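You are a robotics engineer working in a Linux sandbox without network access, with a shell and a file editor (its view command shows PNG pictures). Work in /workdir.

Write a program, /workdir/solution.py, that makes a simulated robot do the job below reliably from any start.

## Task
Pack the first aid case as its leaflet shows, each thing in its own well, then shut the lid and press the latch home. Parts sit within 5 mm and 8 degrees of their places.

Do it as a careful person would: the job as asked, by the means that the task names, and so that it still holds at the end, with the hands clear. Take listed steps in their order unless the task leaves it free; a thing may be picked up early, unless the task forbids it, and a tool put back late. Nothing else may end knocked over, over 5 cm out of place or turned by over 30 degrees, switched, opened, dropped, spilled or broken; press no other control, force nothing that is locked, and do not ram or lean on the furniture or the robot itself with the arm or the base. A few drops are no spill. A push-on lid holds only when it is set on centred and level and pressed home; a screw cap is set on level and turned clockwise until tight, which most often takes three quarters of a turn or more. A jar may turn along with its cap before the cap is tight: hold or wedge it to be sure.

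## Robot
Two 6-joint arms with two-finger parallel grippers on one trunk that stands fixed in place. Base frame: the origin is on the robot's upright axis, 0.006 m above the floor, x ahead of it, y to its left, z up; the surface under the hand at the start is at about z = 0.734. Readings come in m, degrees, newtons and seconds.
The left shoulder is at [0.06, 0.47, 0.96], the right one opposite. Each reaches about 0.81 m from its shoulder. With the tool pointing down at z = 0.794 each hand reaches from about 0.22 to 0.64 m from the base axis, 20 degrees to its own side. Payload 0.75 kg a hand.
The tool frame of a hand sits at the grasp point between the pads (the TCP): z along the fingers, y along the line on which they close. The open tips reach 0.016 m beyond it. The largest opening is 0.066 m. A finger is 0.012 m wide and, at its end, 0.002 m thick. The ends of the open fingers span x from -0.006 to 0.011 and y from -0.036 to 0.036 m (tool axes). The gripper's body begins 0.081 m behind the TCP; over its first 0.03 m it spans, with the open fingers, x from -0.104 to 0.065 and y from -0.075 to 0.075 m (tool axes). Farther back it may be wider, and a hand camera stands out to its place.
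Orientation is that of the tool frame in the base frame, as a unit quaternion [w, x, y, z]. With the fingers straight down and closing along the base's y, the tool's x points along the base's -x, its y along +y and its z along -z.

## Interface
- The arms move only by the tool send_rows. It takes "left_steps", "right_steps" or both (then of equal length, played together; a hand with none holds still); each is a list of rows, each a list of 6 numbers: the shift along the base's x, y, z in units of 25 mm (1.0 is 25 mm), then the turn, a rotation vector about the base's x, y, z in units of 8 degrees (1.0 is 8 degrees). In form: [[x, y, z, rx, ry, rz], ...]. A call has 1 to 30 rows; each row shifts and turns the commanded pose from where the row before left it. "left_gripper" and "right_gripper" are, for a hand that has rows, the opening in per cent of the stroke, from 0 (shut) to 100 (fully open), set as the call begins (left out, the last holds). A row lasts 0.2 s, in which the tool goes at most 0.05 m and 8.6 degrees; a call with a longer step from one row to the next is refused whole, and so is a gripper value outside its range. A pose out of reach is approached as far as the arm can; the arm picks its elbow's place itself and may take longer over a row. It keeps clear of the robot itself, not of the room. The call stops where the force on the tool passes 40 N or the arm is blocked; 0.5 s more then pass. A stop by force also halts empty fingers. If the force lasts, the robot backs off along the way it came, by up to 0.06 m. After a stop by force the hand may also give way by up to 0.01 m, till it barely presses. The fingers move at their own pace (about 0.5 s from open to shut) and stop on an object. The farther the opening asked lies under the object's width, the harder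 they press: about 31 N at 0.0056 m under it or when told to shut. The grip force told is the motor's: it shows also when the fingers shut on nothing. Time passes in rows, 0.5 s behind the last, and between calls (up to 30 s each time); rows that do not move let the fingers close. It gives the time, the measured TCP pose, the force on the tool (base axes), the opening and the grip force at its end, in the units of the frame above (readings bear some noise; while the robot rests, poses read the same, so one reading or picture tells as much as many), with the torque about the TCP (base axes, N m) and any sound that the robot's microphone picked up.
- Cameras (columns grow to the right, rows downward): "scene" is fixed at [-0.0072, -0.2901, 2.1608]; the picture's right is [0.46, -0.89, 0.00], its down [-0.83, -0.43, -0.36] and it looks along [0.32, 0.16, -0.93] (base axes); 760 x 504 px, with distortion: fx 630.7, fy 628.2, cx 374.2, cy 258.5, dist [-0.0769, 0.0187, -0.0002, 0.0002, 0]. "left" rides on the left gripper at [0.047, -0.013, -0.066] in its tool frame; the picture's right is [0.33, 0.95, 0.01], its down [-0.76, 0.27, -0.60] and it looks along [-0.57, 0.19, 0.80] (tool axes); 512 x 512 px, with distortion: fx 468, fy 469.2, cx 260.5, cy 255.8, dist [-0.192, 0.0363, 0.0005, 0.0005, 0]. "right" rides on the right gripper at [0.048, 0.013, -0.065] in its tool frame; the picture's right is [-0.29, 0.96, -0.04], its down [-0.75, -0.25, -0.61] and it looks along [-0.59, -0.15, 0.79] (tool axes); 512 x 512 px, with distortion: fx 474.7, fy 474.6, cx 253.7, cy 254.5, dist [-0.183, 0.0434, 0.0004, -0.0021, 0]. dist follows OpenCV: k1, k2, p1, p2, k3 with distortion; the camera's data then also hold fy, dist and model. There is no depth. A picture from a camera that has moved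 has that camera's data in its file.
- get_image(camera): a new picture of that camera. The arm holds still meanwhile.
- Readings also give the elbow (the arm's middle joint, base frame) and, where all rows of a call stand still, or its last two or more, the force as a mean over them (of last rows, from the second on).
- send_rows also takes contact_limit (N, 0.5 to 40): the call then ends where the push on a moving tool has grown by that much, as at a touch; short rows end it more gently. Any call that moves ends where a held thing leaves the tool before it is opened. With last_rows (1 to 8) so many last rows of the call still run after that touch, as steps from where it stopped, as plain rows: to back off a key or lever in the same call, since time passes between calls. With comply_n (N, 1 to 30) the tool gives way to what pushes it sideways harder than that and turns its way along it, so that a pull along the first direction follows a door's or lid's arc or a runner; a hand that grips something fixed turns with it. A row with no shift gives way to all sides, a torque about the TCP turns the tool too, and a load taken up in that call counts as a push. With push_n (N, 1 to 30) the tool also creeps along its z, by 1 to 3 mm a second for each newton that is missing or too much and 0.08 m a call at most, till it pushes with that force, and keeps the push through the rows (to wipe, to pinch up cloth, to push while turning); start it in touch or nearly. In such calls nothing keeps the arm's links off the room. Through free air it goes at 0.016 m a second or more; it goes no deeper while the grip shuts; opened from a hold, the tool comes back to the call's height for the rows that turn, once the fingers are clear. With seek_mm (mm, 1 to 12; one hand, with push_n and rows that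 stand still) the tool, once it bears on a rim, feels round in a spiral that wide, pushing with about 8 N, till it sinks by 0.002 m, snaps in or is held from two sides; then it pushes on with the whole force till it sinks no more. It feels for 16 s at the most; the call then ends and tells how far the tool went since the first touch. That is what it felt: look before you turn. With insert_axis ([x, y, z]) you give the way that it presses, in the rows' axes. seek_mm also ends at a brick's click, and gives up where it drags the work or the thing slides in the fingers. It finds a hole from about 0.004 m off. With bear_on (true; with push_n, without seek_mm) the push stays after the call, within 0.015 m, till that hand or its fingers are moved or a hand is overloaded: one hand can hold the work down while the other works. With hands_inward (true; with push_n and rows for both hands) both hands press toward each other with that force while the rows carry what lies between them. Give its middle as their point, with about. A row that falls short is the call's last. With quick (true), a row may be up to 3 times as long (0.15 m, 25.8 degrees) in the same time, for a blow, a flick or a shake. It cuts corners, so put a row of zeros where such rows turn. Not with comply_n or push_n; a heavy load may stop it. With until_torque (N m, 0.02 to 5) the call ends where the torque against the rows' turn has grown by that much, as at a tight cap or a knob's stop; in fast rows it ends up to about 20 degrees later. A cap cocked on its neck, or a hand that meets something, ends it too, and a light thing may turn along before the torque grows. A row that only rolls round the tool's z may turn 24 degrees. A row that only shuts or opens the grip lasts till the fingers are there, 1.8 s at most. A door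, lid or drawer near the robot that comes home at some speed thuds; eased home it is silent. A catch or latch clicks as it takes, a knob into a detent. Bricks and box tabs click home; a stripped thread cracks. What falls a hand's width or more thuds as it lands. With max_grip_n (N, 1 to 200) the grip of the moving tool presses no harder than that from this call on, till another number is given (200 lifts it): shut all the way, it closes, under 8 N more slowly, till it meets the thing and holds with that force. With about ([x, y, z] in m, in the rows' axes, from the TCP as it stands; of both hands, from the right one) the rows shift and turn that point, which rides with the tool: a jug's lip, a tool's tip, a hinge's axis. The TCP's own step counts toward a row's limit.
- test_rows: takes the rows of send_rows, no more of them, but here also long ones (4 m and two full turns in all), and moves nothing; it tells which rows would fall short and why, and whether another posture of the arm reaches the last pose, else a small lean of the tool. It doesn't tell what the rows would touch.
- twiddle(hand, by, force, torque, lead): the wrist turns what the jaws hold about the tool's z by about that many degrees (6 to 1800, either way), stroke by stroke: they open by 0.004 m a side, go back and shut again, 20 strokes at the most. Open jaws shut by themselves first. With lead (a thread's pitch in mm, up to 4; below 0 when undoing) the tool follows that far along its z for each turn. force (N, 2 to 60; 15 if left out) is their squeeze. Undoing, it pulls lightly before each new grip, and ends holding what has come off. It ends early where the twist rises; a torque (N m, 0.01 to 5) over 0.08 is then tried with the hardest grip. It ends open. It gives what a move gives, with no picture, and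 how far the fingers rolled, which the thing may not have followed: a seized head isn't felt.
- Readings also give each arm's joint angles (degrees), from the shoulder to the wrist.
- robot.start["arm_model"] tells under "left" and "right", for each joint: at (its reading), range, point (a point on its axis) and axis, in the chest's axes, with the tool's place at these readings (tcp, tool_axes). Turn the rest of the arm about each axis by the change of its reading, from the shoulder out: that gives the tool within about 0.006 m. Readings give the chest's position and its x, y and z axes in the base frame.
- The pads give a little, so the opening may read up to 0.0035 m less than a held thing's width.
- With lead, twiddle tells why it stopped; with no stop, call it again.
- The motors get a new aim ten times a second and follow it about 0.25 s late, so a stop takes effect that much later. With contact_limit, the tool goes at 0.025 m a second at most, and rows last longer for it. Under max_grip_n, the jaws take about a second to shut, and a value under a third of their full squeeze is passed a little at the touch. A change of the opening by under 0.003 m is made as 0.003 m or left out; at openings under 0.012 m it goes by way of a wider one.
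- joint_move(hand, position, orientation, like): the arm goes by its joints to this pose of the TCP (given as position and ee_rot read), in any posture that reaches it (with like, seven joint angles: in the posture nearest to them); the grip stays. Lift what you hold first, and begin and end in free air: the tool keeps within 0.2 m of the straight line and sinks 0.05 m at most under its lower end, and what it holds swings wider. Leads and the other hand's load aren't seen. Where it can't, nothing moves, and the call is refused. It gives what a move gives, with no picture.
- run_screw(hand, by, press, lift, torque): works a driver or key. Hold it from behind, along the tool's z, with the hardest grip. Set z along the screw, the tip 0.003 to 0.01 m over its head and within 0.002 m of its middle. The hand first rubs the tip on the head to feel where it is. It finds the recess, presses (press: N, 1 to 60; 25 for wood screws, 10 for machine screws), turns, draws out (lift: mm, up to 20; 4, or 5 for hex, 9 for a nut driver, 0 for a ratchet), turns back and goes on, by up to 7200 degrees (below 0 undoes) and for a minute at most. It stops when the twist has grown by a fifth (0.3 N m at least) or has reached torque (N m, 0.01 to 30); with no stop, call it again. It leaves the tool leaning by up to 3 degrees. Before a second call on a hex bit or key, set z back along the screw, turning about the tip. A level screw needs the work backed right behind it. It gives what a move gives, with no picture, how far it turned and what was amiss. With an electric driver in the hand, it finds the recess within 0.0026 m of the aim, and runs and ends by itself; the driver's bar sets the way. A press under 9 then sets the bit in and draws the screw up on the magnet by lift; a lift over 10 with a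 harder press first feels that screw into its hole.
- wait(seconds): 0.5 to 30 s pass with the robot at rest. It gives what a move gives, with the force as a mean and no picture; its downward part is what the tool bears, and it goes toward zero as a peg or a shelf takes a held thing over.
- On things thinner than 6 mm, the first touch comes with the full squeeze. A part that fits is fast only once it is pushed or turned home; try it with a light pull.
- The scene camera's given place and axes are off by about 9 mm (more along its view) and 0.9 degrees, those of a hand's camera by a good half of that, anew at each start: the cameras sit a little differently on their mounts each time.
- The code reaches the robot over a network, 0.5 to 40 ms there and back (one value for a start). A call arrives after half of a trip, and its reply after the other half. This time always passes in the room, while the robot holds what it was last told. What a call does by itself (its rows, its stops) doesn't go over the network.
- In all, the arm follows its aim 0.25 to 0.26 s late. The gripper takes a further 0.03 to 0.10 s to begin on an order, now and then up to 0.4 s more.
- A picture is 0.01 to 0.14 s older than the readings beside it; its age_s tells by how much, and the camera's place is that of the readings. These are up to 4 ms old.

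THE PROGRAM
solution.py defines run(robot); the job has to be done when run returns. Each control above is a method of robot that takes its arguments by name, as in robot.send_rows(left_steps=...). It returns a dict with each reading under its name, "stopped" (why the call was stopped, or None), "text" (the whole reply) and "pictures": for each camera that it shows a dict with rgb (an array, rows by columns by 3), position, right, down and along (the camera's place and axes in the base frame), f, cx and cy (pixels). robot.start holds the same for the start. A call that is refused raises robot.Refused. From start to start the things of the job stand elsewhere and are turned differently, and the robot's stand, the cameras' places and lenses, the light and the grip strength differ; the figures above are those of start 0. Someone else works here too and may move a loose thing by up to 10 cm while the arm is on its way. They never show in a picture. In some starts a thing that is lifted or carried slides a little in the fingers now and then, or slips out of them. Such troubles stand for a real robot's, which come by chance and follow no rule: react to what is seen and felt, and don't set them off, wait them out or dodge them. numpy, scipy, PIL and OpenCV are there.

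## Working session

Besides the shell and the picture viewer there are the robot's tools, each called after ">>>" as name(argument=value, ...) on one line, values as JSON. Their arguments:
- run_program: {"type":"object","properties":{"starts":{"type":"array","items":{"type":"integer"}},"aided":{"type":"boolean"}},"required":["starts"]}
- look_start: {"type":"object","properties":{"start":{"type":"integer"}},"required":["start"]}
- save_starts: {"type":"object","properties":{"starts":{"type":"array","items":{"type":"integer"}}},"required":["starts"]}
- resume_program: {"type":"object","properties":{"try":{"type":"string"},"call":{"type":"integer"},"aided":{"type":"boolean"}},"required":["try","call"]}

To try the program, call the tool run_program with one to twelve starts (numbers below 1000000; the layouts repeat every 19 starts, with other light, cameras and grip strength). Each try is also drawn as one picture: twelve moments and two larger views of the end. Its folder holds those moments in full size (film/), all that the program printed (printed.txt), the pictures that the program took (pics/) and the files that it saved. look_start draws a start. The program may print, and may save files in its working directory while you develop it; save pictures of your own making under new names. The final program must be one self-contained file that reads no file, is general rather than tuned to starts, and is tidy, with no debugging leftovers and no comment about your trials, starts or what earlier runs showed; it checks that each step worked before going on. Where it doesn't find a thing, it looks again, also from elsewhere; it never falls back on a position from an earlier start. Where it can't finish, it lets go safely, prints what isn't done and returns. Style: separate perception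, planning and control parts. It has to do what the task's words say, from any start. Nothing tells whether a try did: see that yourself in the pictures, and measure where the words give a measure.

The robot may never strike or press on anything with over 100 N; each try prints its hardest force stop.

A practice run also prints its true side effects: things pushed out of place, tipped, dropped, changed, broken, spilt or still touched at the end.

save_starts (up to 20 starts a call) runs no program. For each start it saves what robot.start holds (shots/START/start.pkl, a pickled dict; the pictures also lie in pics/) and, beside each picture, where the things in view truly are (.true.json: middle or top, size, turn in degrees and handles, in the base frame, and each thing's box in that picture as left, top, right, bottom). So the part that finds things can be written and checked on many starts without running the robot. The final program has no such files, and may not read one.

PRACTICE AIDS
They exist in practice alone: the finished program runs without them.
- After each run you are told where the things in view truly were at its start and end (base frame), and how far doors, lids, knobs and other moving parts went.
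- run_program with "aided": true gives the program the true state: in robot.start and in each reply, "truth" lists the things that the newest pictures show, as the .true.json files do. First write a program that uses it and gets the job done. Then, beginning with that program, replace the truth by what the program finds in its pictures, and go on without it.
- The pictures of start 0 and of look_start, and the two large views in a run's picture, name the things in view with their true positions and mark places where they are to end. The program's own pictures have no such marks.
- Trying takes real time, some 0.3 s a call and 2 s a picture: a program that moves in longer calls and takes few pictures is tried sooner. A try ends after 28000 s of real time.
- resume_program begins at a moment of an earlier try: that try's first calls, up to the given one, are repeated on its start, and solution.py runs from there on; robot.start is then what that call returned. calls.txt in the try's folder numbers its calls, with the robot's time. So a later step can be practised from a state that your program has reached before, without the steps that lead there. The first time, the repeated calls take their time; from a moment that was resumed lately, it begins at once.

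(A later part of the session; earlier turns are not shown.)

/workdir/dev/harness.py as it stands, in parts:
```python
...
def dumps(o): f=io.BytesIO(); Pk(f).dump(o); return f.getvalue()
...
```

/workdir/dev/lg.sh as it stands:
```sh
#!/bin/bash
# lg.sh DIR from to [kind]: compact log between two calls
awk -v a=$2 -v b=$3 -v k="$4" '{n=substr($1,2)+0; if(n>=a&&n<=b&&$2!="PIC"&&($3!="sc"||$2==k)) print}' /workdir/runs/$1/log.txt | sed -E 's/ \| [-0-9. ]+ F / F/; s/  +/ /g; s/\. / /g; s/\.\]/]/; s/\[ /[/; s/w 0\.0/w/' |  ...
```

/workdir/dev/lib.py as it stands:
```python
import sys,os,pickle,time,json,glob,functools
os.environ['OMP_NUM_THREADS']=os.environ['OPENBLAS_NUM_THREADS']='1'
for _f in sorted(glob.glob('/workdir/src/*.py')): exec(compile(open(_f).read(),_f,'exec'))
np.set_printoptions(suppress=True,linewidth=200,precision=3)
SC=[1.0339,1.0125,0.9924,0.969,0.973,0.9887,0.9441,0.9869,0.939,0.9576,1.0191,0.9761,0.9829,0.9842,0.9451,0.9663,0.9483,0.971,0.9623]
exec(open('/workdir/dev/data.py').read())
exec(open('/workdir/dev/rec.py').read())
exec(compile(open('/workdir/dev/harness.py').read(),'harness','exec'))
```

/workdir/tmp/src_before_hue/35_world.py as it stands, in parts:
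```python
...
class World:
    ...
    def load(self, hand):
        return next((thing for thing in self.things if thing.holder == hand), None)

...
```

```bash
cd /workdir && cat src/57_closing.py
```

```text
DEEPEST = 0.04  # how far beyond a surface an arm is aimed, at most, to press on it


@dataclass
class Stroke:
    """Tool poses for one hand, from open space to the end of its work."""
    hand: str = None
    tools: np.ndarray = None
    cost: float = np.inf


class ClosingPlanner:
    """Finds how the hands can lower the lid and press the latch."""

    def __init__(self, world, motion):
        self.world, self.motion = world, motion

    def _reach(self, hand, tools):
        """Joint angles along rows of tool poses, and the worst strain up to each of them."""
        q = solve_joints(hand, tools)
        jump = np.abs(np.diff(q, axis=1, prepend=q[:, :1])).max(-1) > 25 * DEG
        return q, np.maximum.accumulate(np.where(jump, np.inf, self.motion.strain(hand, q)), 1)

    def _lid_holds(self, parts, corner, inward, onward, count=2500):
        """Rows of tool poses in the lid's frame, with the open jaws astride a wall near a corner.

        The hand turns a little along each row. The rim would catch on a fingertip, so each row
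        comes with the shift that takes the fingers out sideways, past that corner.
        """
        first, last = (self.motion.random.uniform([-0.9 * free - 0.1, 0.16 - 0.7 * free, -0.35], [1.2, 0.55, 0.35], (count, 1, 3))
                       for free in (1, 0))
        slant, dip, cant = np.moveaxis(first + parts[:, None] * (last - first), -1, 0)
        back, flip = np.linspace(0.014, 0.06, count)[:, None], np.resize([-90, 90], (count, 1)) * DEG
        way = unit(inward + slant[..., None] * onward - dip[..., None] * Z)
        holds = turn(2, heading(way)) @ turn(1, np.arccos(way[..., 2])) @ turn(2, cant + flip) @ shift(*-TIP)
        overlap, back = (least + np.abs(holds[..., :3, 1] @ axis) * STROKE / 2 for least, axis in ((0.015, inward), (back, onward)))
        holds[..., :3, 3] += corner + overlap[..., None] * inward - back[..., None] * onward - 0.0075 * dip[..., None] * Z
        return holds, (back + slant * overlap + 0.035)[..., None] * onward, dip > 0.15

    def lowering(self):
        """The stroke that takes the lid along its arc and slips out as low as it can."""
        world, best = self.world, Stroke()
        angles = np.r_[np.arange(world.lid, 25 * DEG, -7 * DEG), np.arange(22, 7, -2) * DEG]
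        lids, parts = world.within(CASE, lid_pose(angles)), np.minimum((world.lid - angles) / (0.8 * world.lid), 1)
        covers = Obstacles([(*cover, world.scale) for cover in world.covers()])
        rest = Obstacles.around(world, [LID, LATCH.shape])
        fall = np.r_[np.inf, np.where(angles < 55 * DEG, 0.3 * angles / DEG, np.inf)]
        for side, along, hand in itertools.product((-1, 1), (1, 0), HANDS):
            corner = (LID.middle + LID.half * [side, -1, 0]) * world.scale
            holds, exits, may_leave = self._lid_holds(parts, corner, *((Y, side * X), (-side * X, -Y))[along])
            body, (q, strain) = Body(world, hand, STROKE), self._reach(hand, lids @ holds)
            counts = (strain < 1.5).sum(1)
            efforts = (3 * strain[np.arange(len(q)), counts - 1] + 30 * (0.15 + holds[:, -1, 1, 3])
                       + 15 * (1 - np.abs(holds[..., 2, 1]).min(1)))
            for k in np.argsort(efforts + fall[counts])[:150]:
                if efforts[k] + fall[counts[k]] >= best.cost:
                    break
                swung = (lids[0] @ inverse(lids))[:, None] @ link_frames(hand, q[k])
                clear = (rest.clearance(body, q[k]) > np.minimum(0.02 * angles, 0.01)) & (covers.clearance(body, swung) > 3 * MM)
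                for count in range(min(clear.cumprod().sum(), counts[k]), 0, -1):
                    if efforts[k] + fall[count] >= best.cost or not may_leave[k, count - 1]:
                        break
                    tools = [*(lids @ holds[k])[:count], lids[count - 1] @ shift(*exits[k, count - 1]) @ holds[k, count - 1]]
                    out = self.motion.line(hand, *tools[-2:])
                    if rest.clearance(body, out).min() > 3 * MM and self.motion.strain(hand, out).max() < 2:
                        entry = self.motion.way_out(body, Obstacles.around(world), tools[0], 0.04)
                        best = best if entry is None else Stroke(hand, np.array([entry, *tools]), efforts[k] + fall[count])
                        break
        return best

    def _touching(self, hand, points, push, touched=(), extra=()):
        """The stroke of a shut hand's tip through points of the case, at the last of which it is to push."""
        world, body = self.world, Body(self.world, hand, 0.0)
        turns = to_pose(np.pad(Rotation.random(5000, self.motion.random).as_rotvec(), ((0, 0), (3, 0))))
        turns = turns[(turns[:, :3, 2] @ push > 0.4) & (turns[:, 2, 2] < 0)]
        tips = carry(turns, np.vstack([finger_points(side, 0.0, [16])[0] for side in (-1, 1)]))
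        weights = np.exp(tips @ push / MM)[..., None]
        offsets = np.vstack([points, points[-1] + DEEPEST * push]) * world.scale - (weights * tips).sum(1)[:, None] / weights.sum(1)[:, None]
        tools = world.within(CASE, np.eye(4)) @ shift(*np.moveaxis(offsets, -1, 0)) @ turns[:, None]
        q, strain = self._reach(hand, tools)
        costs = 3 * strain[:, -1] + 6 * (1 - turns[:, :3, 2] @ unit(push - 0.5 * Z))
        order = np.argsort(costs)[:np.isfinite(costs).sum()]
        clear = solve_joints(hand, shift(*world.within(CASE, np.eye(4))[:3, :3] @ push * -0.008 * (not touched)) @ tools[order, -2])
        costs[order] += tightness(Obstacles.around(world, touched, extra=extra).clearance(body, clear) - MM)
        for k in np.argsort(costs)[:min(np.isfinite(costs).sum(), 20)]:
            entry = self.motion.way_out(body, Obstacles.around(world), tools[k, 0])
            if entry is not None:
                return Stroke(hand, np.array([entry, *tools[k, :-1]]), costs[k])
        return Stroke()

    def latching(self):
        """The strokes that hold the shut case down and that fold its latch."""
        world, best = self.world, (Stroke(), Stroke())
        arc = carry(latch_pose(0.0, np.linspace(world.latch + 20 * DEG, 4 * DEG, 8)), LATCH_FACE[None])[:, 0]
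        for hand in HANDS:
            folding = self._touching(hand, arc, Y, [LATCH.shape])
            if not folding.hand:
                continue
            frames = link_frames(hand, solve_joints(hand, folding.tools[[0, 1, -1]]))
            arm = [(shape, frame[link], 1.1) for link, shape in {**LIMBS, 5: HAND}.items() for frame in frames]
            for x in (0, -40, 40, -80, 80):
                points = carry(lid_pose(0.0), np.array([(x, -115, 41 + gap) for gap in (15, 0)]) * MM)
                holding = self._touching(other_hand(hand), points, -Z, extra=arm)
                holding.cost += (x / 40) ** 2
                best = min(best, (holding, folding), key=lambda pair: pair[0].cost + pair[1].cost)
        return best

    def cost(self):
        """What it would cost to shut and latch the case where it stands."""
        with self.world.supposing():
            strokes = [self.lowering()] if self.world.lid > 60 * DEG else []
            self.world.lid = 0.0
            return sum(stroke.cost for stroke in [*strokes, *self.latching()]) / 2
```

```bash
cd /workdir && cat > tmp/t2.py <<'E'
exec(open('/workdir/dev/lib.py').read())
for p in sorted(glob.glob('runs/0[2-9]*/rec.pkl')):
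    f=open(p,'rb'); n=-1; seq=[]; prev=None; out=[]
    while True:
        try: nm,kw,o=pickle.load(f)
        except Exception: break
        if nm=='note': continue
        n+=1
        if nm!='send_rows': continue
        h='left' if 'left_steps' in kw else 'right'
        s=np.array(kw[h+'_steps']); d=s[0,:3]*25
        isb=len(s)==1 and abs(np.linalg.norm(d)-4)<.01 and abs(d[2])<.2
        if isb:
            if not seq: seq=[prev]
            seq.append(o); way=d/4; hh=h
        else:
            if seq:
                F=[-np.array(x[hh+'_force'])@way for x in seq]; P=[np.array(x[hh+'_position'])@way*1000 for x in seq]
                out.append(f"{hh[0]} n{len(seq)-1} F0 {F[0]:.0f} |F0| {np.linalg.norm(seq[0][hh+'_force']):.0f} Fmax {max(F):.0f} go {P[-1]-P[0]:.1f} {'CLICK' if 'click' in seq[-1]['text'] else 'STOP' if seq[-1]['stopped'] else '-'}"); seq=[]
            if 'click' in o['text']: out.append(f'click@{n}')
        prev=o
    if out: print(p[5:-8],'; '.join(out))
E
python3 tmp/t2.py | cut -c1-260 | head -70
```

```text
029_start1 click@23
030_start190 l n4 F0 9 |F0| 11 Fmax 25 go 7.8 CLICK
030_start191 l n9 F0 7 |F0| 16 Fmax 27 go 7.3 CLICK
030_start193 l n3 F0 8 |F0| 12 Fmax 22 go 4.2 CLICK
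034_start192 r n10 F0 2 |F0| 12 Fmax 28 go 9.9 CLICK
034_start196 r n4 F0 10 |F0| 13 Fmax 25 go 5.4 CLICK
034_start197 l n4 F0 8 |F0| 12 Fmax 28 go 4.3 CLICK
043_start200 r n2 F0 11 |F0| 12 Fmax 20 go 3.2 CLICK
043_start201 r n5 F0 8 |F0| 13 Fmax 23 go 4.6 CLICK
043_start202 l n6 F0 7 |F0| 14 Fmax 21 go 5.4 CLICK
043_start203 l n3 F0 10 |F0| 11 Fmax 29 go 4.6 CLICK
043_start204 l n3 F0 13 |F0| 14 Fmax 25 go 5.9 CLICK
044_start205 l n8 F0 4 |F0| 12 Fmax 21 go 5.9 CLICK
044_start206 r n3 F0 8 |F0| 11 Fmax 24 go 4.2 CLICK
044_start208 l n9 F0 4 |F0| 16 Fmax 19 go 4.1 CLICK
044_start213 r n7 F0 4 |F0| 9 Fmax 25 go 5.1 CLICK
044_start218 r n3 F0 9 |F0| 12 Fmax 17 go 4.8 CLICK
045_start226 r n7 F0 19 |F0| 27 Fmax 31 go 1.9 STOP; r n7 F0 21 |F0| 31 Fmax 25 go 16.9 -; r n10 F0 16 |F0| 25 Fmax 30 go 2.6 STOP; r n9 F0 17 |F0| 27 Fmax 29 go 6.8 CLICK
045_start233 r n3 F0 8 |F0| 9 Fmax 27 go 3.9 CLICK
045_start236 r n3 F0 9 |F0| 11 Fmax 22 go 3.0 CLICK; r n7 F0 7 |F0| 10 Fmax 35 go 11.5 STOP
045_start242 l n2 F0 17 |F0| 19 Fmax 25 go 3.1 CLICK
045_start244 r n3 F0 8 |F0| 12 Fmax 21 go 3.9 CLICK
```

```bash
cd /workdir && dev/lg.sh 045_start236 575 660 | head -60; cat src/15_robot.py
```

```text
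[575] move r press_latch by -9.2 -8.8 7.0 miss 0.1 0.6 1.8 F[7 7 -9] w 
[576] move r withdraw by -3.6 -10.3 16.7 miss 0.0 -0.7 1.3 F[6 5 -10] w 
[577] move l press_latch by -6.1 8.6 16.6 miss -1.1 -2.1 -1.4 F[1 0 -7] w 
[578] move l withdraw by 0.0 -0.0 20.0 miss -0.6 0.0 -2.5 F[-3 2 -8] w 
[580] grip r 66.0 -> 65.9 0.0 
[584] grip l 0.0 -> 0.0 3.1 
[585] move l approach by 130.2 -437.5 -252.4 miss 0.2 0.1 1.0 F[-13 18 -1] w 
[587] move l approach by -0.2 -0.1 -31.0 miss -0.7 -0.7 0.5 F[4 -4 6] w 
[588] move l press_latch by 0.7 0.7 -14.5 miss 0.5 0.2 1.1 F[3 -4 6] w 
[599] grip r 0.0 -> 0.0 5.6 
[601] move r approach by 103.4 287.1 -307.0 miss -0.8 0.6 -1.4 F[2 -0 3] w 
[603] move r approach by -0.7 5.3 -28.3 miss -0.6 0.0 -0.1 F[-8 -4 5] w 
[604] move r close by 6.2 16.7 -32.2 miss -1.6 -0.4 0.1 F[-6 -6 5] w 
[612] move r press_latch by -14.1 -16.4 16.6 miss -0.5 -0.5 7.5 F[8 6 -8] w 
[613] move r withdraw by 0.0 -10.0 17.3 miss -0.4 -0.7 6.7 F[8 4 -9] w 
[614] move l press_latch by -6.6 6.9 15.2 miss 8.3 -11.3 52.0 F[-2 3 -7] w 
[614] SETBACK stopped in row 1 (right hand): the force on the tool passed its limit at 40 N (the readings are from after the stop)
[615] SETBACK the arm has not followed ['inspect', 'park', 'go', 'follow']
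[617] grip r 66.0 -> 65.9 0.0 
[620] END
HANDS = ("left", "right")
SHOULDER = {"left": np.array([0.06, 0.47, 0.96]), "right": np.array([0.06, -0.47, 0.96])}
MIRROR = {"left": np.array([-1, 1, 1, -1, 1, -1]), "right": np.ones(6)}
ELBOW, FOREARM, WRIST = (0.05955, 0.0, 0.3), 0.3, 0.1998
LOWEST = np.array([-100, -70, 27, -160, 11, -171]) * DEG
HIGHEST = np.array([100, 69.3, 165, 160, 122, 171]) * DEG
AXES = (2, 1, 1, 2, 1, 2)
MASSES = ((1, 0.80, (0.012, 0, 0.207)), (2, 0.79, (0, 0, 0.106)), (3, 0.32, (0, 0, -0.049)),
          (4, 0.41, (0.01, 0, 0.047)), (5, 0.72, (-0.01, 0, -0.1)))  # link, kg, centre
STROKE = 0.066
PAD = np.array([2.5, 0, 6]) * MM  # the middle of the pads in the tool frame
TIP = np.array([2.5, 0, 16]) * MM  # between the fingertips
DOWN = np.diag([-1.0, 1, -1, 1])
# Cross-sections of a finger: tool z, half its width, its inner and outer face from the pad.
FINGER = np.array([(-72, 20, 6, 28), (-52, 20, 6, 28), (-45, 29, 5, 28), (-35, 23, 4, 25),
                   (-20, 17, 3, 18), (0, 10, 1, 8), (16, 5, 0, 2)])
PALM = (Shape().block((-21, 21), (-75, 75), (-97, -72)).block((-31, 31), (-75, 75), (-104, -90))
        .block((-32, 32), (-36, 36), (-215, -97)).block((-106, -25), (-22, 22), (-135, -96))
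        .block((25, 66), (-28, 28), (-115, -88)))
LIMBS = {1: Shape().block((-45, 100), (-60, 60), (0, 345)), 2: Shape().block((-42, 42), (-48, 48), (-40, 330))}


def link_frames(hand, q):
    """The frames of the six links at joint angles q; the last one is the tool's."""
    before = (SHOULDER[hand], (0, 0, 0), ELBOW, (0, 0, FOREARM), (0, 0, 0), (0, 0, WRIST))
    frames = [np.eye(4)]
    for joint, (offset, axis) in enumerate(zip(before, AXES)):
        frames.append(frames[-1] @ shift(*offset) @ turn(axis, q[..., joint]))
    return np.stack(frames[1:], -3)


def tool_pose(hand, q):
    return link_frames(hand, q)[..., 5, :, :]


def solve_joints(hand, pose):
    """Joint angles, elbow up, for tool poses; out of reach the elbow comes out straight."""
    wrist = pose[..., :3, 3] - WRIST * pose[..., :3, 2] - SHOULDER[hand]
    upper, crank = np.linalg.norm(ELBOW), np.arctan2(ELBOW[0], ELBOW[2])
    span = np.linalg.norm(wrist, axis=-1)
    rise = np.arccos(np.clip((upper ** 2 + span ** 2 - FOREARM ** 2) / (2 * upper * span), -1, 1))
    bend = np.arccos(np.clip((span ** 2 - upper ** 2 - FOREARM ** 2) / (2 * upper * FOREARM), -1, 1))
    waist, lean = heading(wrist), np.arccos(wrist[..., 2] / span) - rise
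    rest = turn(1, -lean - bend) @ turn(2, -waist) @ pose
    return np.stack([waist, lean - crank, bend + crank, heading(rest[..., :3, 2]),
                     np.arccos(np.clip(rest[..., 2, 2], -1, 1)),
                     np.arctan2(rest[..., 2, 1], -rest[..., 2, 0])], -1)


def shoulder_gap(q):
    """How far the middle of the hand keeps from its own shoulder."""
    bend, swivel, pitch = q[..., 2], q[..., 3], q[..., 4]
    x = 0.15 * np.sin(pitch) * np.cos(swivel) + ELBOW[0] * np.cos(bend) - ELBOW[2] * np.sin(bend)
    z = 0.15 * np.cos(pitch) + FOREARM + ELBOW[0] * np.sin(bend) + ELBOW[2] * np.cos(bend)
    return np.sqrt(x ** 2 + (0.15 * np.sin(pitch) * np.sin(swivel)) ** 2 + z ** 2)


def weight_torques(hand, q):
    frames, torques = link_frames(hand, q), np.zeros(q.shape)
    for link, mass, centre in MASSES:
        place = carry(frames[..., link, :, :], np.array([centre]))[..., 0, :]
        for joint in range(link + 1):
            moment = np.cross(place - frames[..., joint, :3, 3], -9.81 * mass * Z)
            torques[..., joint] += (moment * frames[..., joint, :3, AXES[joint]]).sum(-1)
    return torques


def finger_points(side, opening, heights):
    """Points (height, 5, 3) along the four long edges and the back of a finger."""
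    half, inner, outer = (np.interp(heights, FINGER[:, 0], FINGER[:, k]) * MM for k in (1, 2, 3))
    rows = [np.c_[PAD[0] + k * half, side * (opening / 2 + face), np.asarray(heights) * MM]
            for k, face in ((-1, inner), (1, inner), (-1, outer), (0, outer), (1, outer))]
    return np.stack(rows, 1)


def hand_shape(opening, scale):
    """The gripper as the cameras see it, in the units of things of that scale."""
    shape, heights = Shape(), np.r_[-72, -52:17:4]
    for side in (-1, 1):
        for section, below in zip(finger_points(side, opening, heights[1:]) / MM, heights):
            low, high = np.r_[section.min(0)[:2], below], section.max(0)
            shape.faces(*np.c_[low, high] / scale, BLACK)
    for block in PALM.blocks / MM / scale:
        shape.faces(*np.c_[block[:3] - block[3:6], block[:3] + block[3:6]], BLACK)
    return shape.finish()


def spheres_in(shape, radius):
    """Rows of centre and radius that fill the blocks of a shape."""
    rows = []
    for block in shape.blocks:
        inner = np.maximum(block[3:6] - 0.75 * radius, 0)
        grid = [middle + np.linspace(-half, half, int(np.ceil(half / (0.75 * radius))) + 1)
                for middle, half in zip(block[:3], inner)]
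        rows += [(*centre, radius) for centre in itertools.product(*grid)]
    return np.array(rows)
```

```bash
cd /workdir && grep -n "def covers" -A42 src/40_find.py; grep -n "def strain" -A16 src/50_plan.py
```

```text
361:    def covers(self, view):
362-        """Measures by the latch how far it and the lid stand open; tells whether the view shows it."""
363-        world, case, fits = self.world, self.world.first(CASE), [(0.3, None)]
364-        for angle in np.arange(0, 81, 10) * DEG:
365-            poses = world.within(CASE, latch_pose(np.arange(116) * DEG, angle))
366-            guess = poses[self.patterns[LATCH].score(view, world.camera(view), poses, world.scale).argmax()]
367-            with world.supposing():
368-                thing = world.add(LATCH, guess, doubt(0.7, 2, 2, 6, 0.2, 0.2), case)
369-                if (match := self.eyes.examine(view, thing)) and match.share > 0.6:
370-                    world.absorb(view, thing, match)
371-                    fits.append((match.score * min(match.colour / 0.6, 1), inverse(world.pose(case)) @ world.pose(thing)))
372-        pose = max(fits, key=lambda fit: fit[0])[1]
373-        if pose is not None:
374-            world.lid, world.latch = np.maximum(cover_angles(scaled(pose, 1 / world.scale)), 0)
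375-        return pose is not None
376-
377-    def _overlap(self, kind, pose, thing, tumbled):
378-        blocks = (CASE_BULK if thing.kind is CASE and not tumbled else thing.kind.shape).blocks
379-        core = kind.shape.middle + (kind.shape.skin[:100] - kind.shape.middle) * np.linspace(0, 0.7, 100)[:, None]
380-        points = carry(scaled(inverse(self.world.pose(thing)) @ pose, 1 / self.world.scale), core)
381-        return block_distance(points[:, None] - blocks[:, :3], blocks[:, 3:]).min() < -0.8 * MM
382-
383-
384-def offset(kind, a, b):
385-    """About how far a thing's outer parts move between two poses, apart from its symmetry."""
386-    return np.linalg.norm(a[:3, 3] - b[:3, 3]) + twist(kind, a, b) * kind.shape.reach
387-
388-
389-def twist(kind, a, b):
390-    """The angle between two poses of a thing, apart from its symmetry."""
391-    turns = (inverse(a) @ b @ kind.symmetry)[:, :3, :3]
392-    return np.arccos(np.clip((turns[:, 2, 2] if kind.round else (np.trace(turns, 0, 1, 2) - 1) / 2).max(), -1, 1))
393-
394-
119:    def strain(self, hand, q):
120-        """How close joint angles come to the ends of their ranges; infinite if the arm can't take them."""
121-        read = q - self.world.zero(hand)
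122-        slack = np.minimum(read - LOWEST, HIGHEST - read) / (np.array([3, 3, 9, 3, 6, 3]) * DEG)
123-        return np.where((slack.min(-1) > 0) & (shoulder_gap(q) > 0.2), 2 * np.exp(-np.maximum(slack, 0)).sum(-1), np.inf)
124-
125-    def reaches(self, hand, tools):
126-        return np.isfinite(self.strain(hand, solve_joints(hand, tools))).all()
127-
128-    def line(self, hand, start, end):
129-        """Joint angles along a straight way of the tool."""
130-        step = to_step(inverse(start) @ end)
131-        count = 2 + int(max(np.linalg.norm(step[:3]) / 0.012, np.linalg.norm(step[3:]) / (5 * DEG)))
132-        return solve_joints(hand, start @ to_pose(np.linspace(0, 1, count)[1:, None] * step))
133-
134-    def _probe(self, body, obstacles, tool, ways, lengths):
135-        """Poses, joint angles, clearances and summed-up costs along straight ways from a tool pose."""
```

```bash
cd /workdir && awk '{n=substr($1,2)+0; if(n>=564&&n<=620&&($2=="PIC"||$3=="sc"||$2=="covers")) print}' runs/045_start236/log.txt | cut -c1-150 | head -30; cat dev/show.py | head -30; cat dev/t_close.py | head -30
```

```text
[569] PIC r press_latch approach
[569]    case sc 0.50 col 0.85 sh 0.08 n 150 sur 2.2
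[582] PIC r close inspect
[582]    case sc 0.70 col 0.91 sh 0.36 n 145 sur 0.8
[582]    latch sc 0.18 col 0.31 sh 0.66 n 142 sur 2.9
[582]    latch sc 0.12 col 0.30 sh 0.67 n 165 sur 3.1
[582]    latch sc 0.11 col 0.30 sh 0.65 n 163 sur 0.9
[582]    latch sc 0.12 col 0.31 sh 0.65 n 165 sur 0.5
[582]    latch sc 0.12 col 0.29 sh 0.64 n 163 sur 1.7
[582]    latch sc 0.21 col 0.29 sh 0.55 n 119 sur 2.4
[582]    latch sc 0.20 col 0.29 sh 0.56 n 118 sur 2.6
[582]    latch sc 0.30 col 0.75 sh 1.00 n 249 sur 1.0
[582]    latch sc 0.30 col 0.74 sh 1.00 n 250 sur 1.1
[586] PIC l press_latch approach
[602] PIC r press_latch approach
[602]    case sc 0.40 col 0.77 sh 0.10 n 125 sur 1.7
[619] PIC r close inspect
[619]    case sc 0.64 col 0.97 sh 0.36 n 129 sur 2.0
[619]    latch sc 0.83 col 0.89 sh 1.00 n 273 sur 1.5
[619]    latch sc 0.83 col 0.89 sh 1.00 n 273 sur 2.7
[619]    latch sc 0.83 col 0.89 sh 1.00 n 273 sur 4.0
[619]    latch sc 0.65 col 0.89 sh 1.00 n 273 sur 4.4
[619]    latch sc 0.45 col 0.77 sh 1.00 n 274 sur 1.8
[619]    latch sc 0.40 col 0.81 sh 1.00 n 273 sur 2.4
[619]    latch sc 0.40 col 0.80 sh 1.00 n 273 sur 1.2
[619]    latch sc 0.40 col 0.80 sh 1.00 n 273 sur 1.6
[619]    latch sc 0.40 col 0.80 sh 1.00 n 273 sur 3.0
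# show.py dir n[:thing] ... -> tmp/show.png  (believed model in blue, fitted in green/red)
exec(open('/workdir/dev/lib.py').read())
def overlay(w,v,names=None,z=2,crop=True):
    im=cv2.resize(np.clip(v.picture.raw*v.picture.gain,0,255).astype(np.uint8)[...,::-1],None,fx=z,fy=z,interpolation=cv2.INTER_CUBIC); P=[]
    E=Eyes(None,w)
    for t in w.things:
        if names and (short(t.kind) not in names or (t.holder is None and any(o.holder for o in w.all(t.kind)) and "all" not in names)): continue
        m=E.examine(v,t)
        if not m: continue
        P.append(m.pixels)
        for p,k in zip(m.pixels,m.weight): cv2.circle(im,tuple(int(x) for x in ((p+.5)*z-.5)*16),12,(0,int(255*min(1,k*2)),int(255*(1-min(1,k*2)))),-1,cv2.LINE_AA,4)
        cv2.putText(im,f'{m.score:.2f}/{m.colour:.2f}',tuple((m.pixels.min(0)*z).astype(int)),0,.45,(255,0,0))
    if names and P and crop:
        P=np.vstack(P)*z; c=(P.max(0)+P.min(0))/2; r=np.ptp(P,axis=0).max()/2+25*z
        im=cv2.getRectSubPix(im,(int(2*r),int(2*r)),tuple(c))
    return im
def sheet(ims,size=560,cols=3,name='show'):
    ims=[cv2.resize(i,(size,size),interpolation=cv2.INTER_AREA) for i in ims]; cols=min(cols,len(ims)); ims+=[0*ims[0]]*(-len(ims)%cols)
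    cv2.imwrite(f'/workdir/tmp/{name}.png',np.vstack([np.hstack(ims[i:i+cols]) for i in range(0,len(ims),cols)]))
if __name__=='__main__':
    ims=[]; size=480
    for a in sys.argv[1:]:
        if 'start' in a: d=a; continue
        if a.startswith('-s'): size=int(a[2:]); continue
        n,*names=a.split(':')
        for n,w,v,o in views_of(d,[int(n)]): im=cv2.resize(overlay(w,v,names,3),(size,size),interpolation=cv2.INTER_AREA); cv2.putText(im,f'{n} {v.hand}',(5,15),0,.5,(0,0,255)); ims.append(im)
    sheet(ims,size)
exec(open('/workdir/dev/lib.py').read())
def packed_world(s):
    w=true_world(s); w.unknown=0; w.desk=shift(.58,-.12); c=w.first(CASE); w.things=[c]
    for seat in SEATS: t=w.add(seat.kind,w.seat_pose(seat),ON_TABLE,w.first(seat.holder)); t.seat=seat
    return w
if __name__=='__main__':
  for s in range(19):
    w=packed_world(s); C=ClosingPlanner(w,MotionPlanner(w)); t0=time.time(); r=C.lowering(); p=w.pose(w.first(CASE))
    txt=f'{s} case {p[0,3]:.2f} {p[1,3]:.2f} {heading(p[:3,0])/DEG:.0f} '
    if r.hand: txt+=f'{r.hand} end {8+2*(23-len(r.tools))} c{r.cost:.1f} '
    w.lid=0
    txt+=' | '.join(f'{r.hand} {r.cost:.1f} {(inverse(p)@r.tools[-1])[:3,2].round(1)} {mm((inverse(p)@r.tools[-1])[:1,3])}' for r in C.latching() if r.hand)
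    print(txt,f'{time.time()-t0:.1f}s')
```

```bash
cd /workdir && python3 dev/show.py -s600 045_start236 582 619
```

```text
(no output)
```

View /workdir/tmp/show.png

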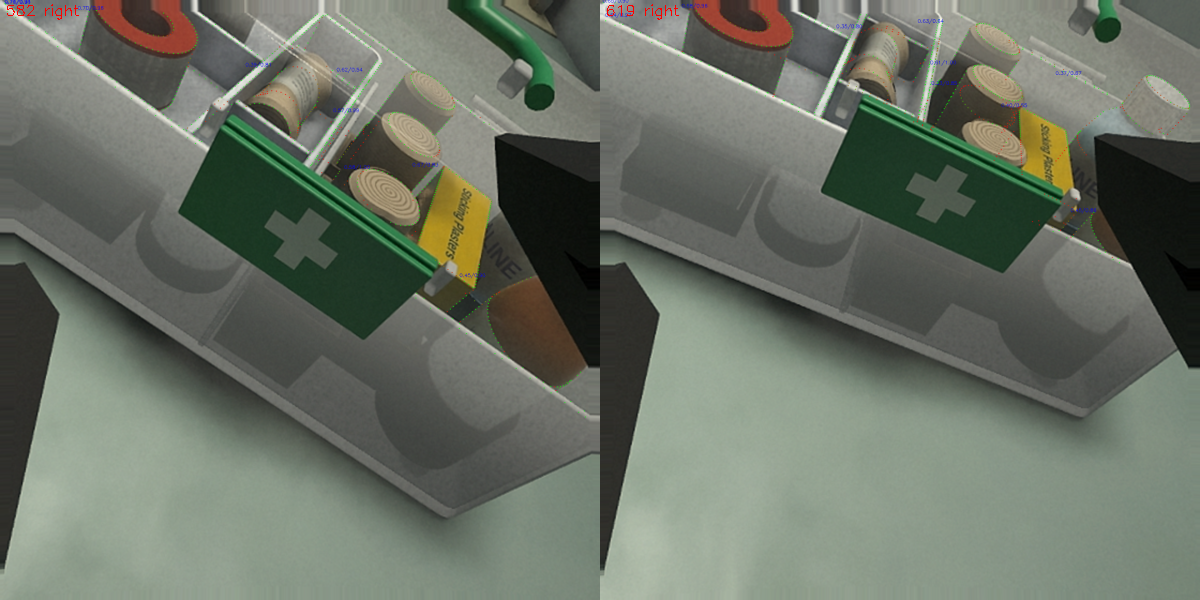

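```bash
cd /workdir && cat > tmp/t3.py <<'E'
exec(open('/workdir/dev/lib.py').read())
d=sys.argv[1]; a,b=map(int,sys.argv[2:4])
f=open(f'/workdir/runs/{d}/rec.pkl','rb'); n=-1
while True:
    try: nm,kw,o=pickle.load(f)
    except EOFError: break
    if nm=='note': continue
    n+=1
    if a<=n<=b:
        if nm=='get_image':
            for t in o.get('truth') or []:
                if 'case' in t['name'] or 'latch' in t['name']: print(n,json.dumps(t)[:700])
        elif 'click' in o['text']: print(n,o['text'][-200:])
E
python3 tmp/t3.py 045_start236 545 620 | cut -c1-800; dev/lg.sh 045_start236 540 577; python3 tmp/t1.py 045_start236 568 577
```

```text
549 {"name": "first aid case", "centre": [0.444, 0.001, 0.788], "size": [0.25, 0.165, 0.09], "yaw": -18.0, "tilt": 0, "foot_top_z": [0.743, 0.833]}
549 {"name": "green latch", "centre": [0.415, -0.089, 0.844], "handles": [[0.409, -0.106, 0.839]], "moves": "turns", "axis": [-0.95, 0.31, 0.0], "pivot": [0.419, -0.076, 0.845], "now": 69.9, "shut_open": [0.0, 80.0]}
549 {"name": "case lid", "centre": [0.444, -0.002, 0.863], "handles": [[0.495, -0.099, 0.839]], "moves": "turns", "axis": [-0.95, 0.31, 0.0], "pivot": [0.469, 0.075, 0.835], "now": -0.0, "shut_open": [0.0, 110.0]}
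553 {"name": "first aid case", "centre": [0.444, 0.001, 0.788], "size": [0.25, 0.165, 0.09], "yaw": -18.0, "tilt": 0, "foot_top_z": [0.743, 0.833]}
553 {"name": "green case handle", "centre": [0.452, 0.02, 0.877], "handles": [[0.454, 0.031, 0.877]], "moves": "turns", "axis": [0.95, -0.31, 0.0], "pivot": [0.444, -0.002, 0.877], "now": -0.0, "shut_open": [0.0, 90.0]}
553 {"name": "case lid", "centre": [0.444, -0.002, 0.863], "handles": [[0.495, -0.099, 0.839]], "moves": "turns", "axis": [-0.95, 0.31, 0.0], "pivot": [0.469, 0.075, 0.835], "now": -0.0, "shut_open": [0.0, 110.0]}
569 {"name": "first aid case", "centre": [0.445, 0.0, 0.788], "size": [0.25, 0.165, 0.09], "yaw": -18.0, "tilt": 0, "foot_top_z": [0.743, 0.833]}
569 {"name": "case lid", "centre": [0.444, -0.002, 0.863], "handles": [[0.495, -0.099, 0.839]], "moves": "turns", "axis": [-0.95, 0.31, 0.0], "pivot": [0.469, 0.075, 0.835], "now": -0.0, "shut_open": [0.0, 110.0]}
569 {"name": "green latch", "centre": [0.415, -0.09, 0.844], "handles": [[0.41, -0.107, 0.839]], "moves": "turns", "axis": [-0.95, 0.31, 0.0], "pivot": [0.42, -0.077, 0.845], "now": 69.8, "shut_open": [0.0, 80.0]}
574 ]
right joints allow a turn about the tool's z of: [170.0, -170.0]
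chest position: [-0.0004, -0.0003, 0.9599]
chest axes: [[1.0, 0.0, 0.0006], [0.0, 1.0, 0.0001], [-0.0006, -0.0001, 1.0]]
heard: click
582 {"name": "first aid case", "centre": [0.445, 0.0, 0.788], "size": [0.25, 0.165, 0.09], "yaw": -18.0, "tilt": 0, "foot_top_z": [0.743, 0.833]}
582 {"name": "green latch", "centre": [0.419, -0.08, 0.831], "handles": [[0.418, -0.082, 0.814]], "moves": "turns", "axis": [-0.95, 0.31, 0.0], "pivot": [0.42, -0.077, 0.845], "now": -0.0, "shut_open": [0.0, 80.0]}
582 {"name": "case lid", "centre": [0.444, -0.003, 0.863], "handles": [[0.495, -0.1, 0.839]], "moves": "turns", "axis": [-0.95, 0.31, 0.0], "pivot": [0.469, 0.074, 0.835], "now": -0.0, "shut_open": [0.0, 110.0]}
586 {"name": "first aid case", "centre": [0.445, 0.0, 0.788], "size": [0.25, 0.165, 0.09], "yaw": -18.0, "tilt": 0, "foot_top_z": [0.743, 0.833]}
586 {"name": "case lid", "centre": [0.444, -0.003, 0.863], "handles": [[0.495, -0.1, 0.839]], "moves": "turns", "axis": [-0.95, 0.31, 0.0], "pivot": [0.469, 0.074, 0.835], "now": -0.0, "shut_open": [0.0, 110.0]}
586 {"name": "green case handle", "centre": [0.453, 0.019, 0.877], "handles": [[0.455, 0.03, 0.877]], "moves": "turns", "axis": [0.95, -0.31, 0.0], "pivot": [0.444, -0.003, 0.877], "now": -0.0, "shut_open": [0.0, 90.0]}
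602 {"name": "first aid case", "centre": [0.445, -0.001, 0.788], "size": [0.25, 0.165, 0.09], "yaw": -18.0, "tilt": 0, "foot_top_z": [0.743, 0.833]}
602 {"name": "case lid", "centre": [0.444, -0.003, 0.863], "handles": [[0.496, -0.1, 0.839]], "moves": "turns", "axis": [-0.95, 0.31, 0.0], "pivot": [0.47, 0.074, 0.835], "now": -0.0, "shut_open": [0.0, 110.0]}
602 {"name": "green case handle", "centre": [0.453, 0.019, 0.877], "handles": [[0.455, 0.03, 0.877]], "moves": "turns", "axis": [0.95, -0.31, 0.0], "pivot": [0.445, -0.003, 0.877], "now": -0.0, "shut_open": [0.0, 90.0]}
619 {"name": "first aid case", "centre": [0.446, 0.0, 0.788], "size": [0.25, 0.165, 0.09], "yaw": -18.0, "tilt": 0, "foot_top_z": [0.743, 0.833]}
619 {"name": "green latch", "centre": [0.42, -0.08, 0.831], "handles": [[0.419, -0.082, 0.814]], "moves": "turns", "axis": [-0.95, 0.31, 0.0], "pivot": [0.421, -0.077, 0.845], "now": -0.0, "shut_open": [0.0, 80.0]}
619 {"name": "case lid", "centre": [0.445, -0.003, 0.863], "handles": [[0.496, -0.1, 0.839]], "moves": "turns", "axis": [-0.95, 0.31, 0.0], "pivot": [0.47, 0.074, 0.835], "now": -0.0, "shut_open": [0.0, 110.0]}
[541] move l approach by -0.3 -12.8 -58.9 miss -0.0 -1.3 1.5 F[1 -2 4] w659 
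[543] move l close by -62.2 -178.9 -84.2 miss 1.2 -0.4 -2.2 F[-2 12 4] w659 
[544] move l shut_lid by -18.2 -51.6 7.9 miss -0.2 1.0 -1.1 F[-1 15 4] w659 
[545] move l withdraw by 34.8 -34.8 34.4 miss 0.5 0.4 -0.7 F[-5 16 3] w659 
[551] grip l 0.0 -> 0.0 3.5 
[552] move l approach by 131.9 -435.4 -254.4 miss 0.2 2.1 0.2 F[-12 18 -2] w 
[554] move l approach by 0.2 -2.4 -30.4 miss 0.5 0.7 0.1 F[-2 3 4] w 
[555] move l press_latch by -0.4 -0.7 -14.1 miss 0.3 -0.1 0.9 F[3 -4 6] w 
[566] grip r 0.0 -> 0.0 7.1 
[568] move r approach by 105.4 288.7 -309.4 miss -0.8 -1.4 -2.1 F[2 0 4] w 
[570] move r approach by 1.9 6.8 -27.3 miss -0.9 0.7 -0.0 F[-6 -5 6] w 
[571] move r close by 6.6 16.6 -29.7 miss -0.0 -0.8 -0.4 F[-7 -7 5] w 
[575] move r press_latch by -9.2 -8.8 7.0 miss 0.1 0.6 1.8 F[7 7 -9] w 
[576] move r withdraw by -3.6 -10.3 16.7 miss 0.0 -0.7 1.3 F[6 5 -10] w 
[577] move l press_latch by -6.1 8.6 16.6 miss -1.1 -2.1 -1.4 F[1 0 -7] w 
568 r [-3.6  2.5 -3.1] L [434.4 -37.2 886.9] [ 0. -0. 26.] R [ 401.2 -127.9  871.4] [2. 0. 4.] 
570 r [  4.    9.1 -23.8] L [434.5 -37.3 887. ] [-0. -1. 24.] R [ 401.8 -119.9  844.5] [-6. -5.  6.] 
571 r [  6.1  16.2 -31. ] L [434.5 -37.3 887. ] [ 0. -0. 25.] R [ 407.6 -104.   814.1] [-7. -7.  5.] 
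572 r [ 1.2  3.8 -0. ] L [434.6 -37.2 886.9] [-0.  0. 25.] R [ 409.2 -104.2  810.4] [-10. -14.   6.] 
573 r [ 1.2  3.8 -0. ] L [434.7 -37.1 886.9] [-0. -0. 25.] R [ 412.1 -103.9  807.3] [-12. -19.   7.] 
574 r [ 1.2  3.8 -0. ] L [434.7 -37.1 886.9] [-0.  1. 26.] R [ 414.2 -103.   806.8] [-11. -19.   6.] CLICK
575 r [ -5.8 -20.6  14.5] L [434.6 -37.4 887. ] [ 0.  1. 26.] R [ 404.4 -111.2  815.5] [ 7.  7. -9.] 
576 r [ -3.5 -11.   16.1] L [434.6 -37.4 887. ] [ 0.  0. 26.] R [ 401.1 -122.3  833.5] [  6.   5. -10.] 
577 l [ 1.7 -2.8 87.4] L [428.  -30.7 902.6] [ 1.  0. -7.] R [ 401.1 -122.5  833.5] [  6.   6. -10.] 
```

```bash
cd /workdir && grep -n "def views_of" -A28 dev/harness.py; sed -n 1,135p src/40_find.py
```

```text
80:def views_of(d,want=None):
81-    """(call number, world before the view was used, view, reply)"""
82-    for n,kw,o in records(d):
83-        if n=='get_image': last=o; h=kw['camera']
84-        elif n=='note' and kw=='view' and (want is None or o['n'] in want):
85-            w=loads(o['world']); p=Picture(last['pictures'][h]); p.hide_fingers(w.mount(h),w.stances[h].opening); p.gain=o['gain']; v=View(h,p,w.stances,classify(p)); v.tag=o['tag']; yield o['n'],w,v,last
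86-            if want is not None and o['n']>=max(want): return
87-def survey_report(w,s):
88-    """errors of found things against the truth, after removing the best rigid plane motion"""
89-    T=[(KINDS[t['name']],item_pose(t,s)) for t in truths(s) if t['name'] in KINDS]; P=[]
90-    for t in w.things:
91-        c=[p for k,p in T if k is t.kind]
92-        if c: P.append((t,w.pose(t),min(c,key=lambda p:np.linalg.norm((p-w.pose(t))[:2,3]))))
93-    if not P: return 'nothing'
94-    d=np.array([(a-b)[:3,3] for t,a,b in P]); m=np.median(d,0)
95-    out=f'n {len(w.things)} scale {w.scale-SC[s%19]:+.3f} med {mm(m)} '
96-    for (t,a,b),e in zip(P,d-m):
97-        if np.linalg.norm(e)>.005 or twist(t.kind,a,b)>3*DEG: out+=f'{short(t.kind)} {np.linalg.norm(e)*1e3:.0f}/{twist(t.kind,a,b)/DEG:.0f} '
98-    return out+' missing '+','.join(short(k) for k in w.missing())
99-def start_no(): return int(os.getcwd().split('start')[-1])
100-def refresh(job):
101-    """give an old checkpoint the parts that the code has gained since"""
102-    w=job.world; w.ghosts=getattr(w,'ghosts',[])
103-    if not hasattr(job,'closer'):
104-        C=ClosingPlanner(w,job.hands.motion); job.survey.finder=Finder(w,job.survey.eyes); job.case_planner=CasePlanner(w,job.planner,C)
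105-        job.closer=Closer(w,job.hands,job.survey.eyes,job.survey.finder,C); job.arranged=any(t.seat for t in w.things); job.closed=False
106-    if not hasattr(job.packer,'widths'):
107-        job.packer.widths=dict.fromkeys(HANDS,.03)
108-        for h,a in job.hands.arms.items():
# The tints that each colour takes: chroma and its spread, first when pale or shaded, then when full.
PALETTE = np.array([[(-0.09, -0.09, 0.030), (-0.12, -0.13, 0.040)], [(-0.02, -0.06, 0.035), (0.03, 0.07, 0.045)],
                    [(0.14, -0.11, 0.045), (0.11, -0.24, 0.050)], [(0.07, -0.45, 0.070), (0.16, -1.70, 0.120)],
                    [(0.04, 0.22, 0.060), (0.45, 0.80, 0.150)], [(-0.19, 0.01, 0.045), (-0.40, 0.25, 0.110)],
                    [(0.28, -0.28, 0.070), (0.62, -0.75, 0.160)], [(0.45, -0.01, 0.100), (1.30, 0.00, 0.270)],
                    [(-0.35, -0.24, 0.070), (-1.20, -0.60, 0.180)]], np.float32)
IS_TABLE, IS_WHITE, IS_BEIGE, IS_YELLOW, IS_PURPLE, IS_BLUE, IS_BROWN, IS_RED, IS_GREEN, IN_VIEW = range(10)


def palette_odds(tints):
    start, run = PALETTE[:, 0].T, (PALETTE[:, 1] - PALETTE[:, 0]).T
    red, blue = (tints[..., k, None] - start[k] for k in (0, 1))
    part = np.clip((red * run[0] + blue * run[1]) / (run[0] ** 2 + run[1] ** 2), 0, 1)
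    return np.exp(-0.5 * ((red - part * run[0]) ** 2 + (blue - part * run[1]) ** 2) / (start[2] + part * run[2]) ** 2)


def classify(picture):
    """For every second pixel, how well it passes for each colour of the palette (0 to 255)."""
    rgb, valid = picture.gain * cv2.blur(picture.raw, (3, 3))[::2, ::2], picture.valid[::2, ::2]
    light = np.log(rgb.max(-1) + 15)
    light -= np.percentile(light[valid], 50) if valid.any() else 0
    odds = palette_odds(chroma(rgb))
    odds /= np.maximum(odds.max(-1, keepdims=True), 0.03)
    odds[..., IS_WHITE] *= np.clip(2 * light + 2.3, 0, 1)
    return (255 * valid[..., None] * np.dstack([odds, valid])).astype(np.uint8)


def on_plane(camera, rays, height):
    """Where a camera's rays meet a level plane."""
    rays = rays @ camera[:3, :3].T
    return camera[:3, 3] + rays * (height - camera[2, 3]) / np.minimum(rays[..., 2:], -1e-3)


def climb(score, guesses, vary, rounds, random, families=1):
    """Improves the best guesses by ever smaller random changes; gives them with their scores."""
    for size in np.geomspace(1, 0.12, rounds):
        brood = np.concatenate([guesses[None], vary(guesses, size * random.normal(size=(400 // families, len(guesses), 6)))])
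        scores = score(brood.reshape((-1,) + guesses.shape[1:])).reshape(brood.shape[:2])
        guesses = brood[scores.argmax(0), np.arange(len(guesses))]
    return guesses, scores.max(0)


class Pattern:
    """Points on a shape with their colours, and points just around it that should lack them."""

    def __init__(self, kind, random):
        shape, rows = kind.shape, []
        for way in unit(random.normal(size=(150, 3)) + 2.5 * Z * (kind in (CASE, TRAY))):
            eye = shape.middle + way
            rays = shape.middle + random.uniform(-1, 1, (30, 3)) * shape.half - eye
            depth, normal, colour = shape.cast(eye, rays)
            rows.append(np.c_[eye + depth[:, None] * rays, normal, colour][np.isfinite(depth)])
        rows = np.vstack(rows)
        colours = palette_odds(chroma(rows[:, 6:])).argmax(1)
        share = np.bincount(colours)[colours] ** -0.7
        picks = random.choice(len(rows), 200 if kind is CASE else 90, False, share / share.sum())
        self.points, self.normals, self.colours = rows[picks, :3], rows[picks, 3:6], colours[picks]
        ways = unit(random.normal(size=(600, 3)))
        height = shape.skin[:500] @ ways.T
        outermost = (height > height.max(0) - 1.5 * MM) * random.uniform(size=height.shape)
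        picks = np.flatnonzero(outermost.any(1))[:90]
        self.ways = ways[outermost[picks].argmax(1)]
        self.halo, self.contrast = shape.skin[picks] + 5 * MM * self.ways, 0.1 if kind is CASE else 0.6
        self.own = {IS_GREEN} if kind is LATCH else set(self.colours)

    def score(self, view, camera, poses, scale, on_white=False):
        """How well a picture bears out each of the poses; on a white ground only the coloured parts tell."""
        poses = scaled(inverse(camera) @ poses, 1 / scale).astype(np.float32)
        towards = unit(inverse(poses)[:, :3, 3])
        u, v = view.cells(carry(poses, self.points.astype(np.float32)))
        facing, agreement = np.maximum(towards @ self.normals.T, 0), view.classes[v, u, self.colours]
        telling = np.maximum(agreement, view.classes[v, u, IN_VIEW]).clip(255 if on_white else 80)
        facing *= (self.colours != IS_WHITE) | (not on_white)
        inside = (facing * agreement).sum(1) / ((facing * telling).sum(1) + 1e-9)
        u, v = view.cells(carry(poses, self.halo.astype(np.float32)))
        grazing = np.exp(-(towards @ self.ways.T / 0.3) ** 2)
        outside = np.max([view.classes[v, u, colour] for colour in self.own], 0) / 255
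        return inside - self.contrast * (grazing * outside).sum(1) / (grazing.sum(1) + 1e-9)


class Eyes:
    """Takes pictures with the hands' cameras and checks in them what the world believes."""

    def __init__(self, robot, world):
        self.robot, self.world = robot, world
        self.tints = {hand: np.zeros((100, 100)) for hand in HANDS}
        self.gains = {hand: np.ones(3, np.float32) for hand in HANDS}

    def take(self, hand):
        world = self.world
        picture = Picture(self.robot.get_image(camera=hand)["pictures"][hand])
        picture.hide_fingers(world.mount(hand), world.stances[hand].opening)
        picture.gain = self.gains[hand]
        view = View(hand, picture, world.stances)
        if world.camera(view)[2, 3] > world.table + 0.33:
            self._balance(view)
        view.classes = classify(picture)
        return view

    def _balance(self, view):
        """Set the camera's colour gains so that the commonest tint on the table is the table's."""
        picture, camera = view.picture, self.world.camera(view)
        pixels = np.argwhere(picture.valid[::8, ::8])[:, ::-1] * 8
        spots = on_plane(camera, picture.rays(pixels), self.world.table)
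        bare = trace(self.world.solids(camera), picture.rays(pixels), Z)[2] < 0
        u, v = pixels[bare & (np.abs(spots[:, 0] - 0.43) < 0.17) & (np.abs(spots[:, 1] + 0.1) < 0.45)].T
        self.tints[view.hand] += np.histogram2d(*chroma(cv2.blur(picture.rgb, (7, 7))[v, u]).T, 100, [(-0.6, 0.4)] * 2)[0]
        counts = cv2.GaussianBlur(self.tints[view.hand], (0, 0), 2.5)
        if counts.sum() > 300:
            tint = np.array(np.unravel_index(counts.argmax(), counts.shape)) / 100 - 0.595
            self.gains[view.hand][[0, 2]] = np.exp(1.1 * (chroma(TABLE) - tint))

    def likeness(self, view, thing, pose):
        """The share of a thing, posed so in the camera, that is in view, and how well its colours agree."""
        shape, picture = self.world.looks(thing.kind), view.picture
        grid = np.mgrid[-0.9:1:0.3, -0.9:1:0.3, -0.9:1:0.3].reshape(3, -1).T
        points = carry(pose, shape.middle + grid * shape.half)
        rays = points / np.maximum(points[:, 2:], 1e-3)
        depth, _, colour = shape.cast(inverse(pose)[:3, 3], rays @ pose[:3, :3])
        others = self.world.solids(self.world.camera(view), [thing], view.stances)
        seen = (depth < trace(others, rays, Z)[0]) & picture.shows(picture.project(points))
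        u, v = view.cells(points[seen])
        agreement = view.classes[v, u, palette_odds(chroma(colour[seen])).argmax(1)] / 255
        rgb = picture.raw[2 * v, 2 * u]
        telling = np.where((rgb.min(-1) > 170) | (rgb.max(-1) < 80), np.maximum(agreement, 0.2), 1)  # glare and deep shade
        return seen.sum() / max(np.isfinite(depth).sum(), 1), agreement.sum() / max(telling.sum(), 1)

    def examine(self, view, thing):
        """The match of a thing in a view, or None if too little of it is in sight."""
        if self.likeness(view, thing, self.world.seen_from(view, thing))[0] < 0.06:
            return None
        match = self.world.match(view, thing)
        if match is None or match.count < 25:
            return None
        match.share, match.colour = self.likeness(view, thing, match.pose)
```

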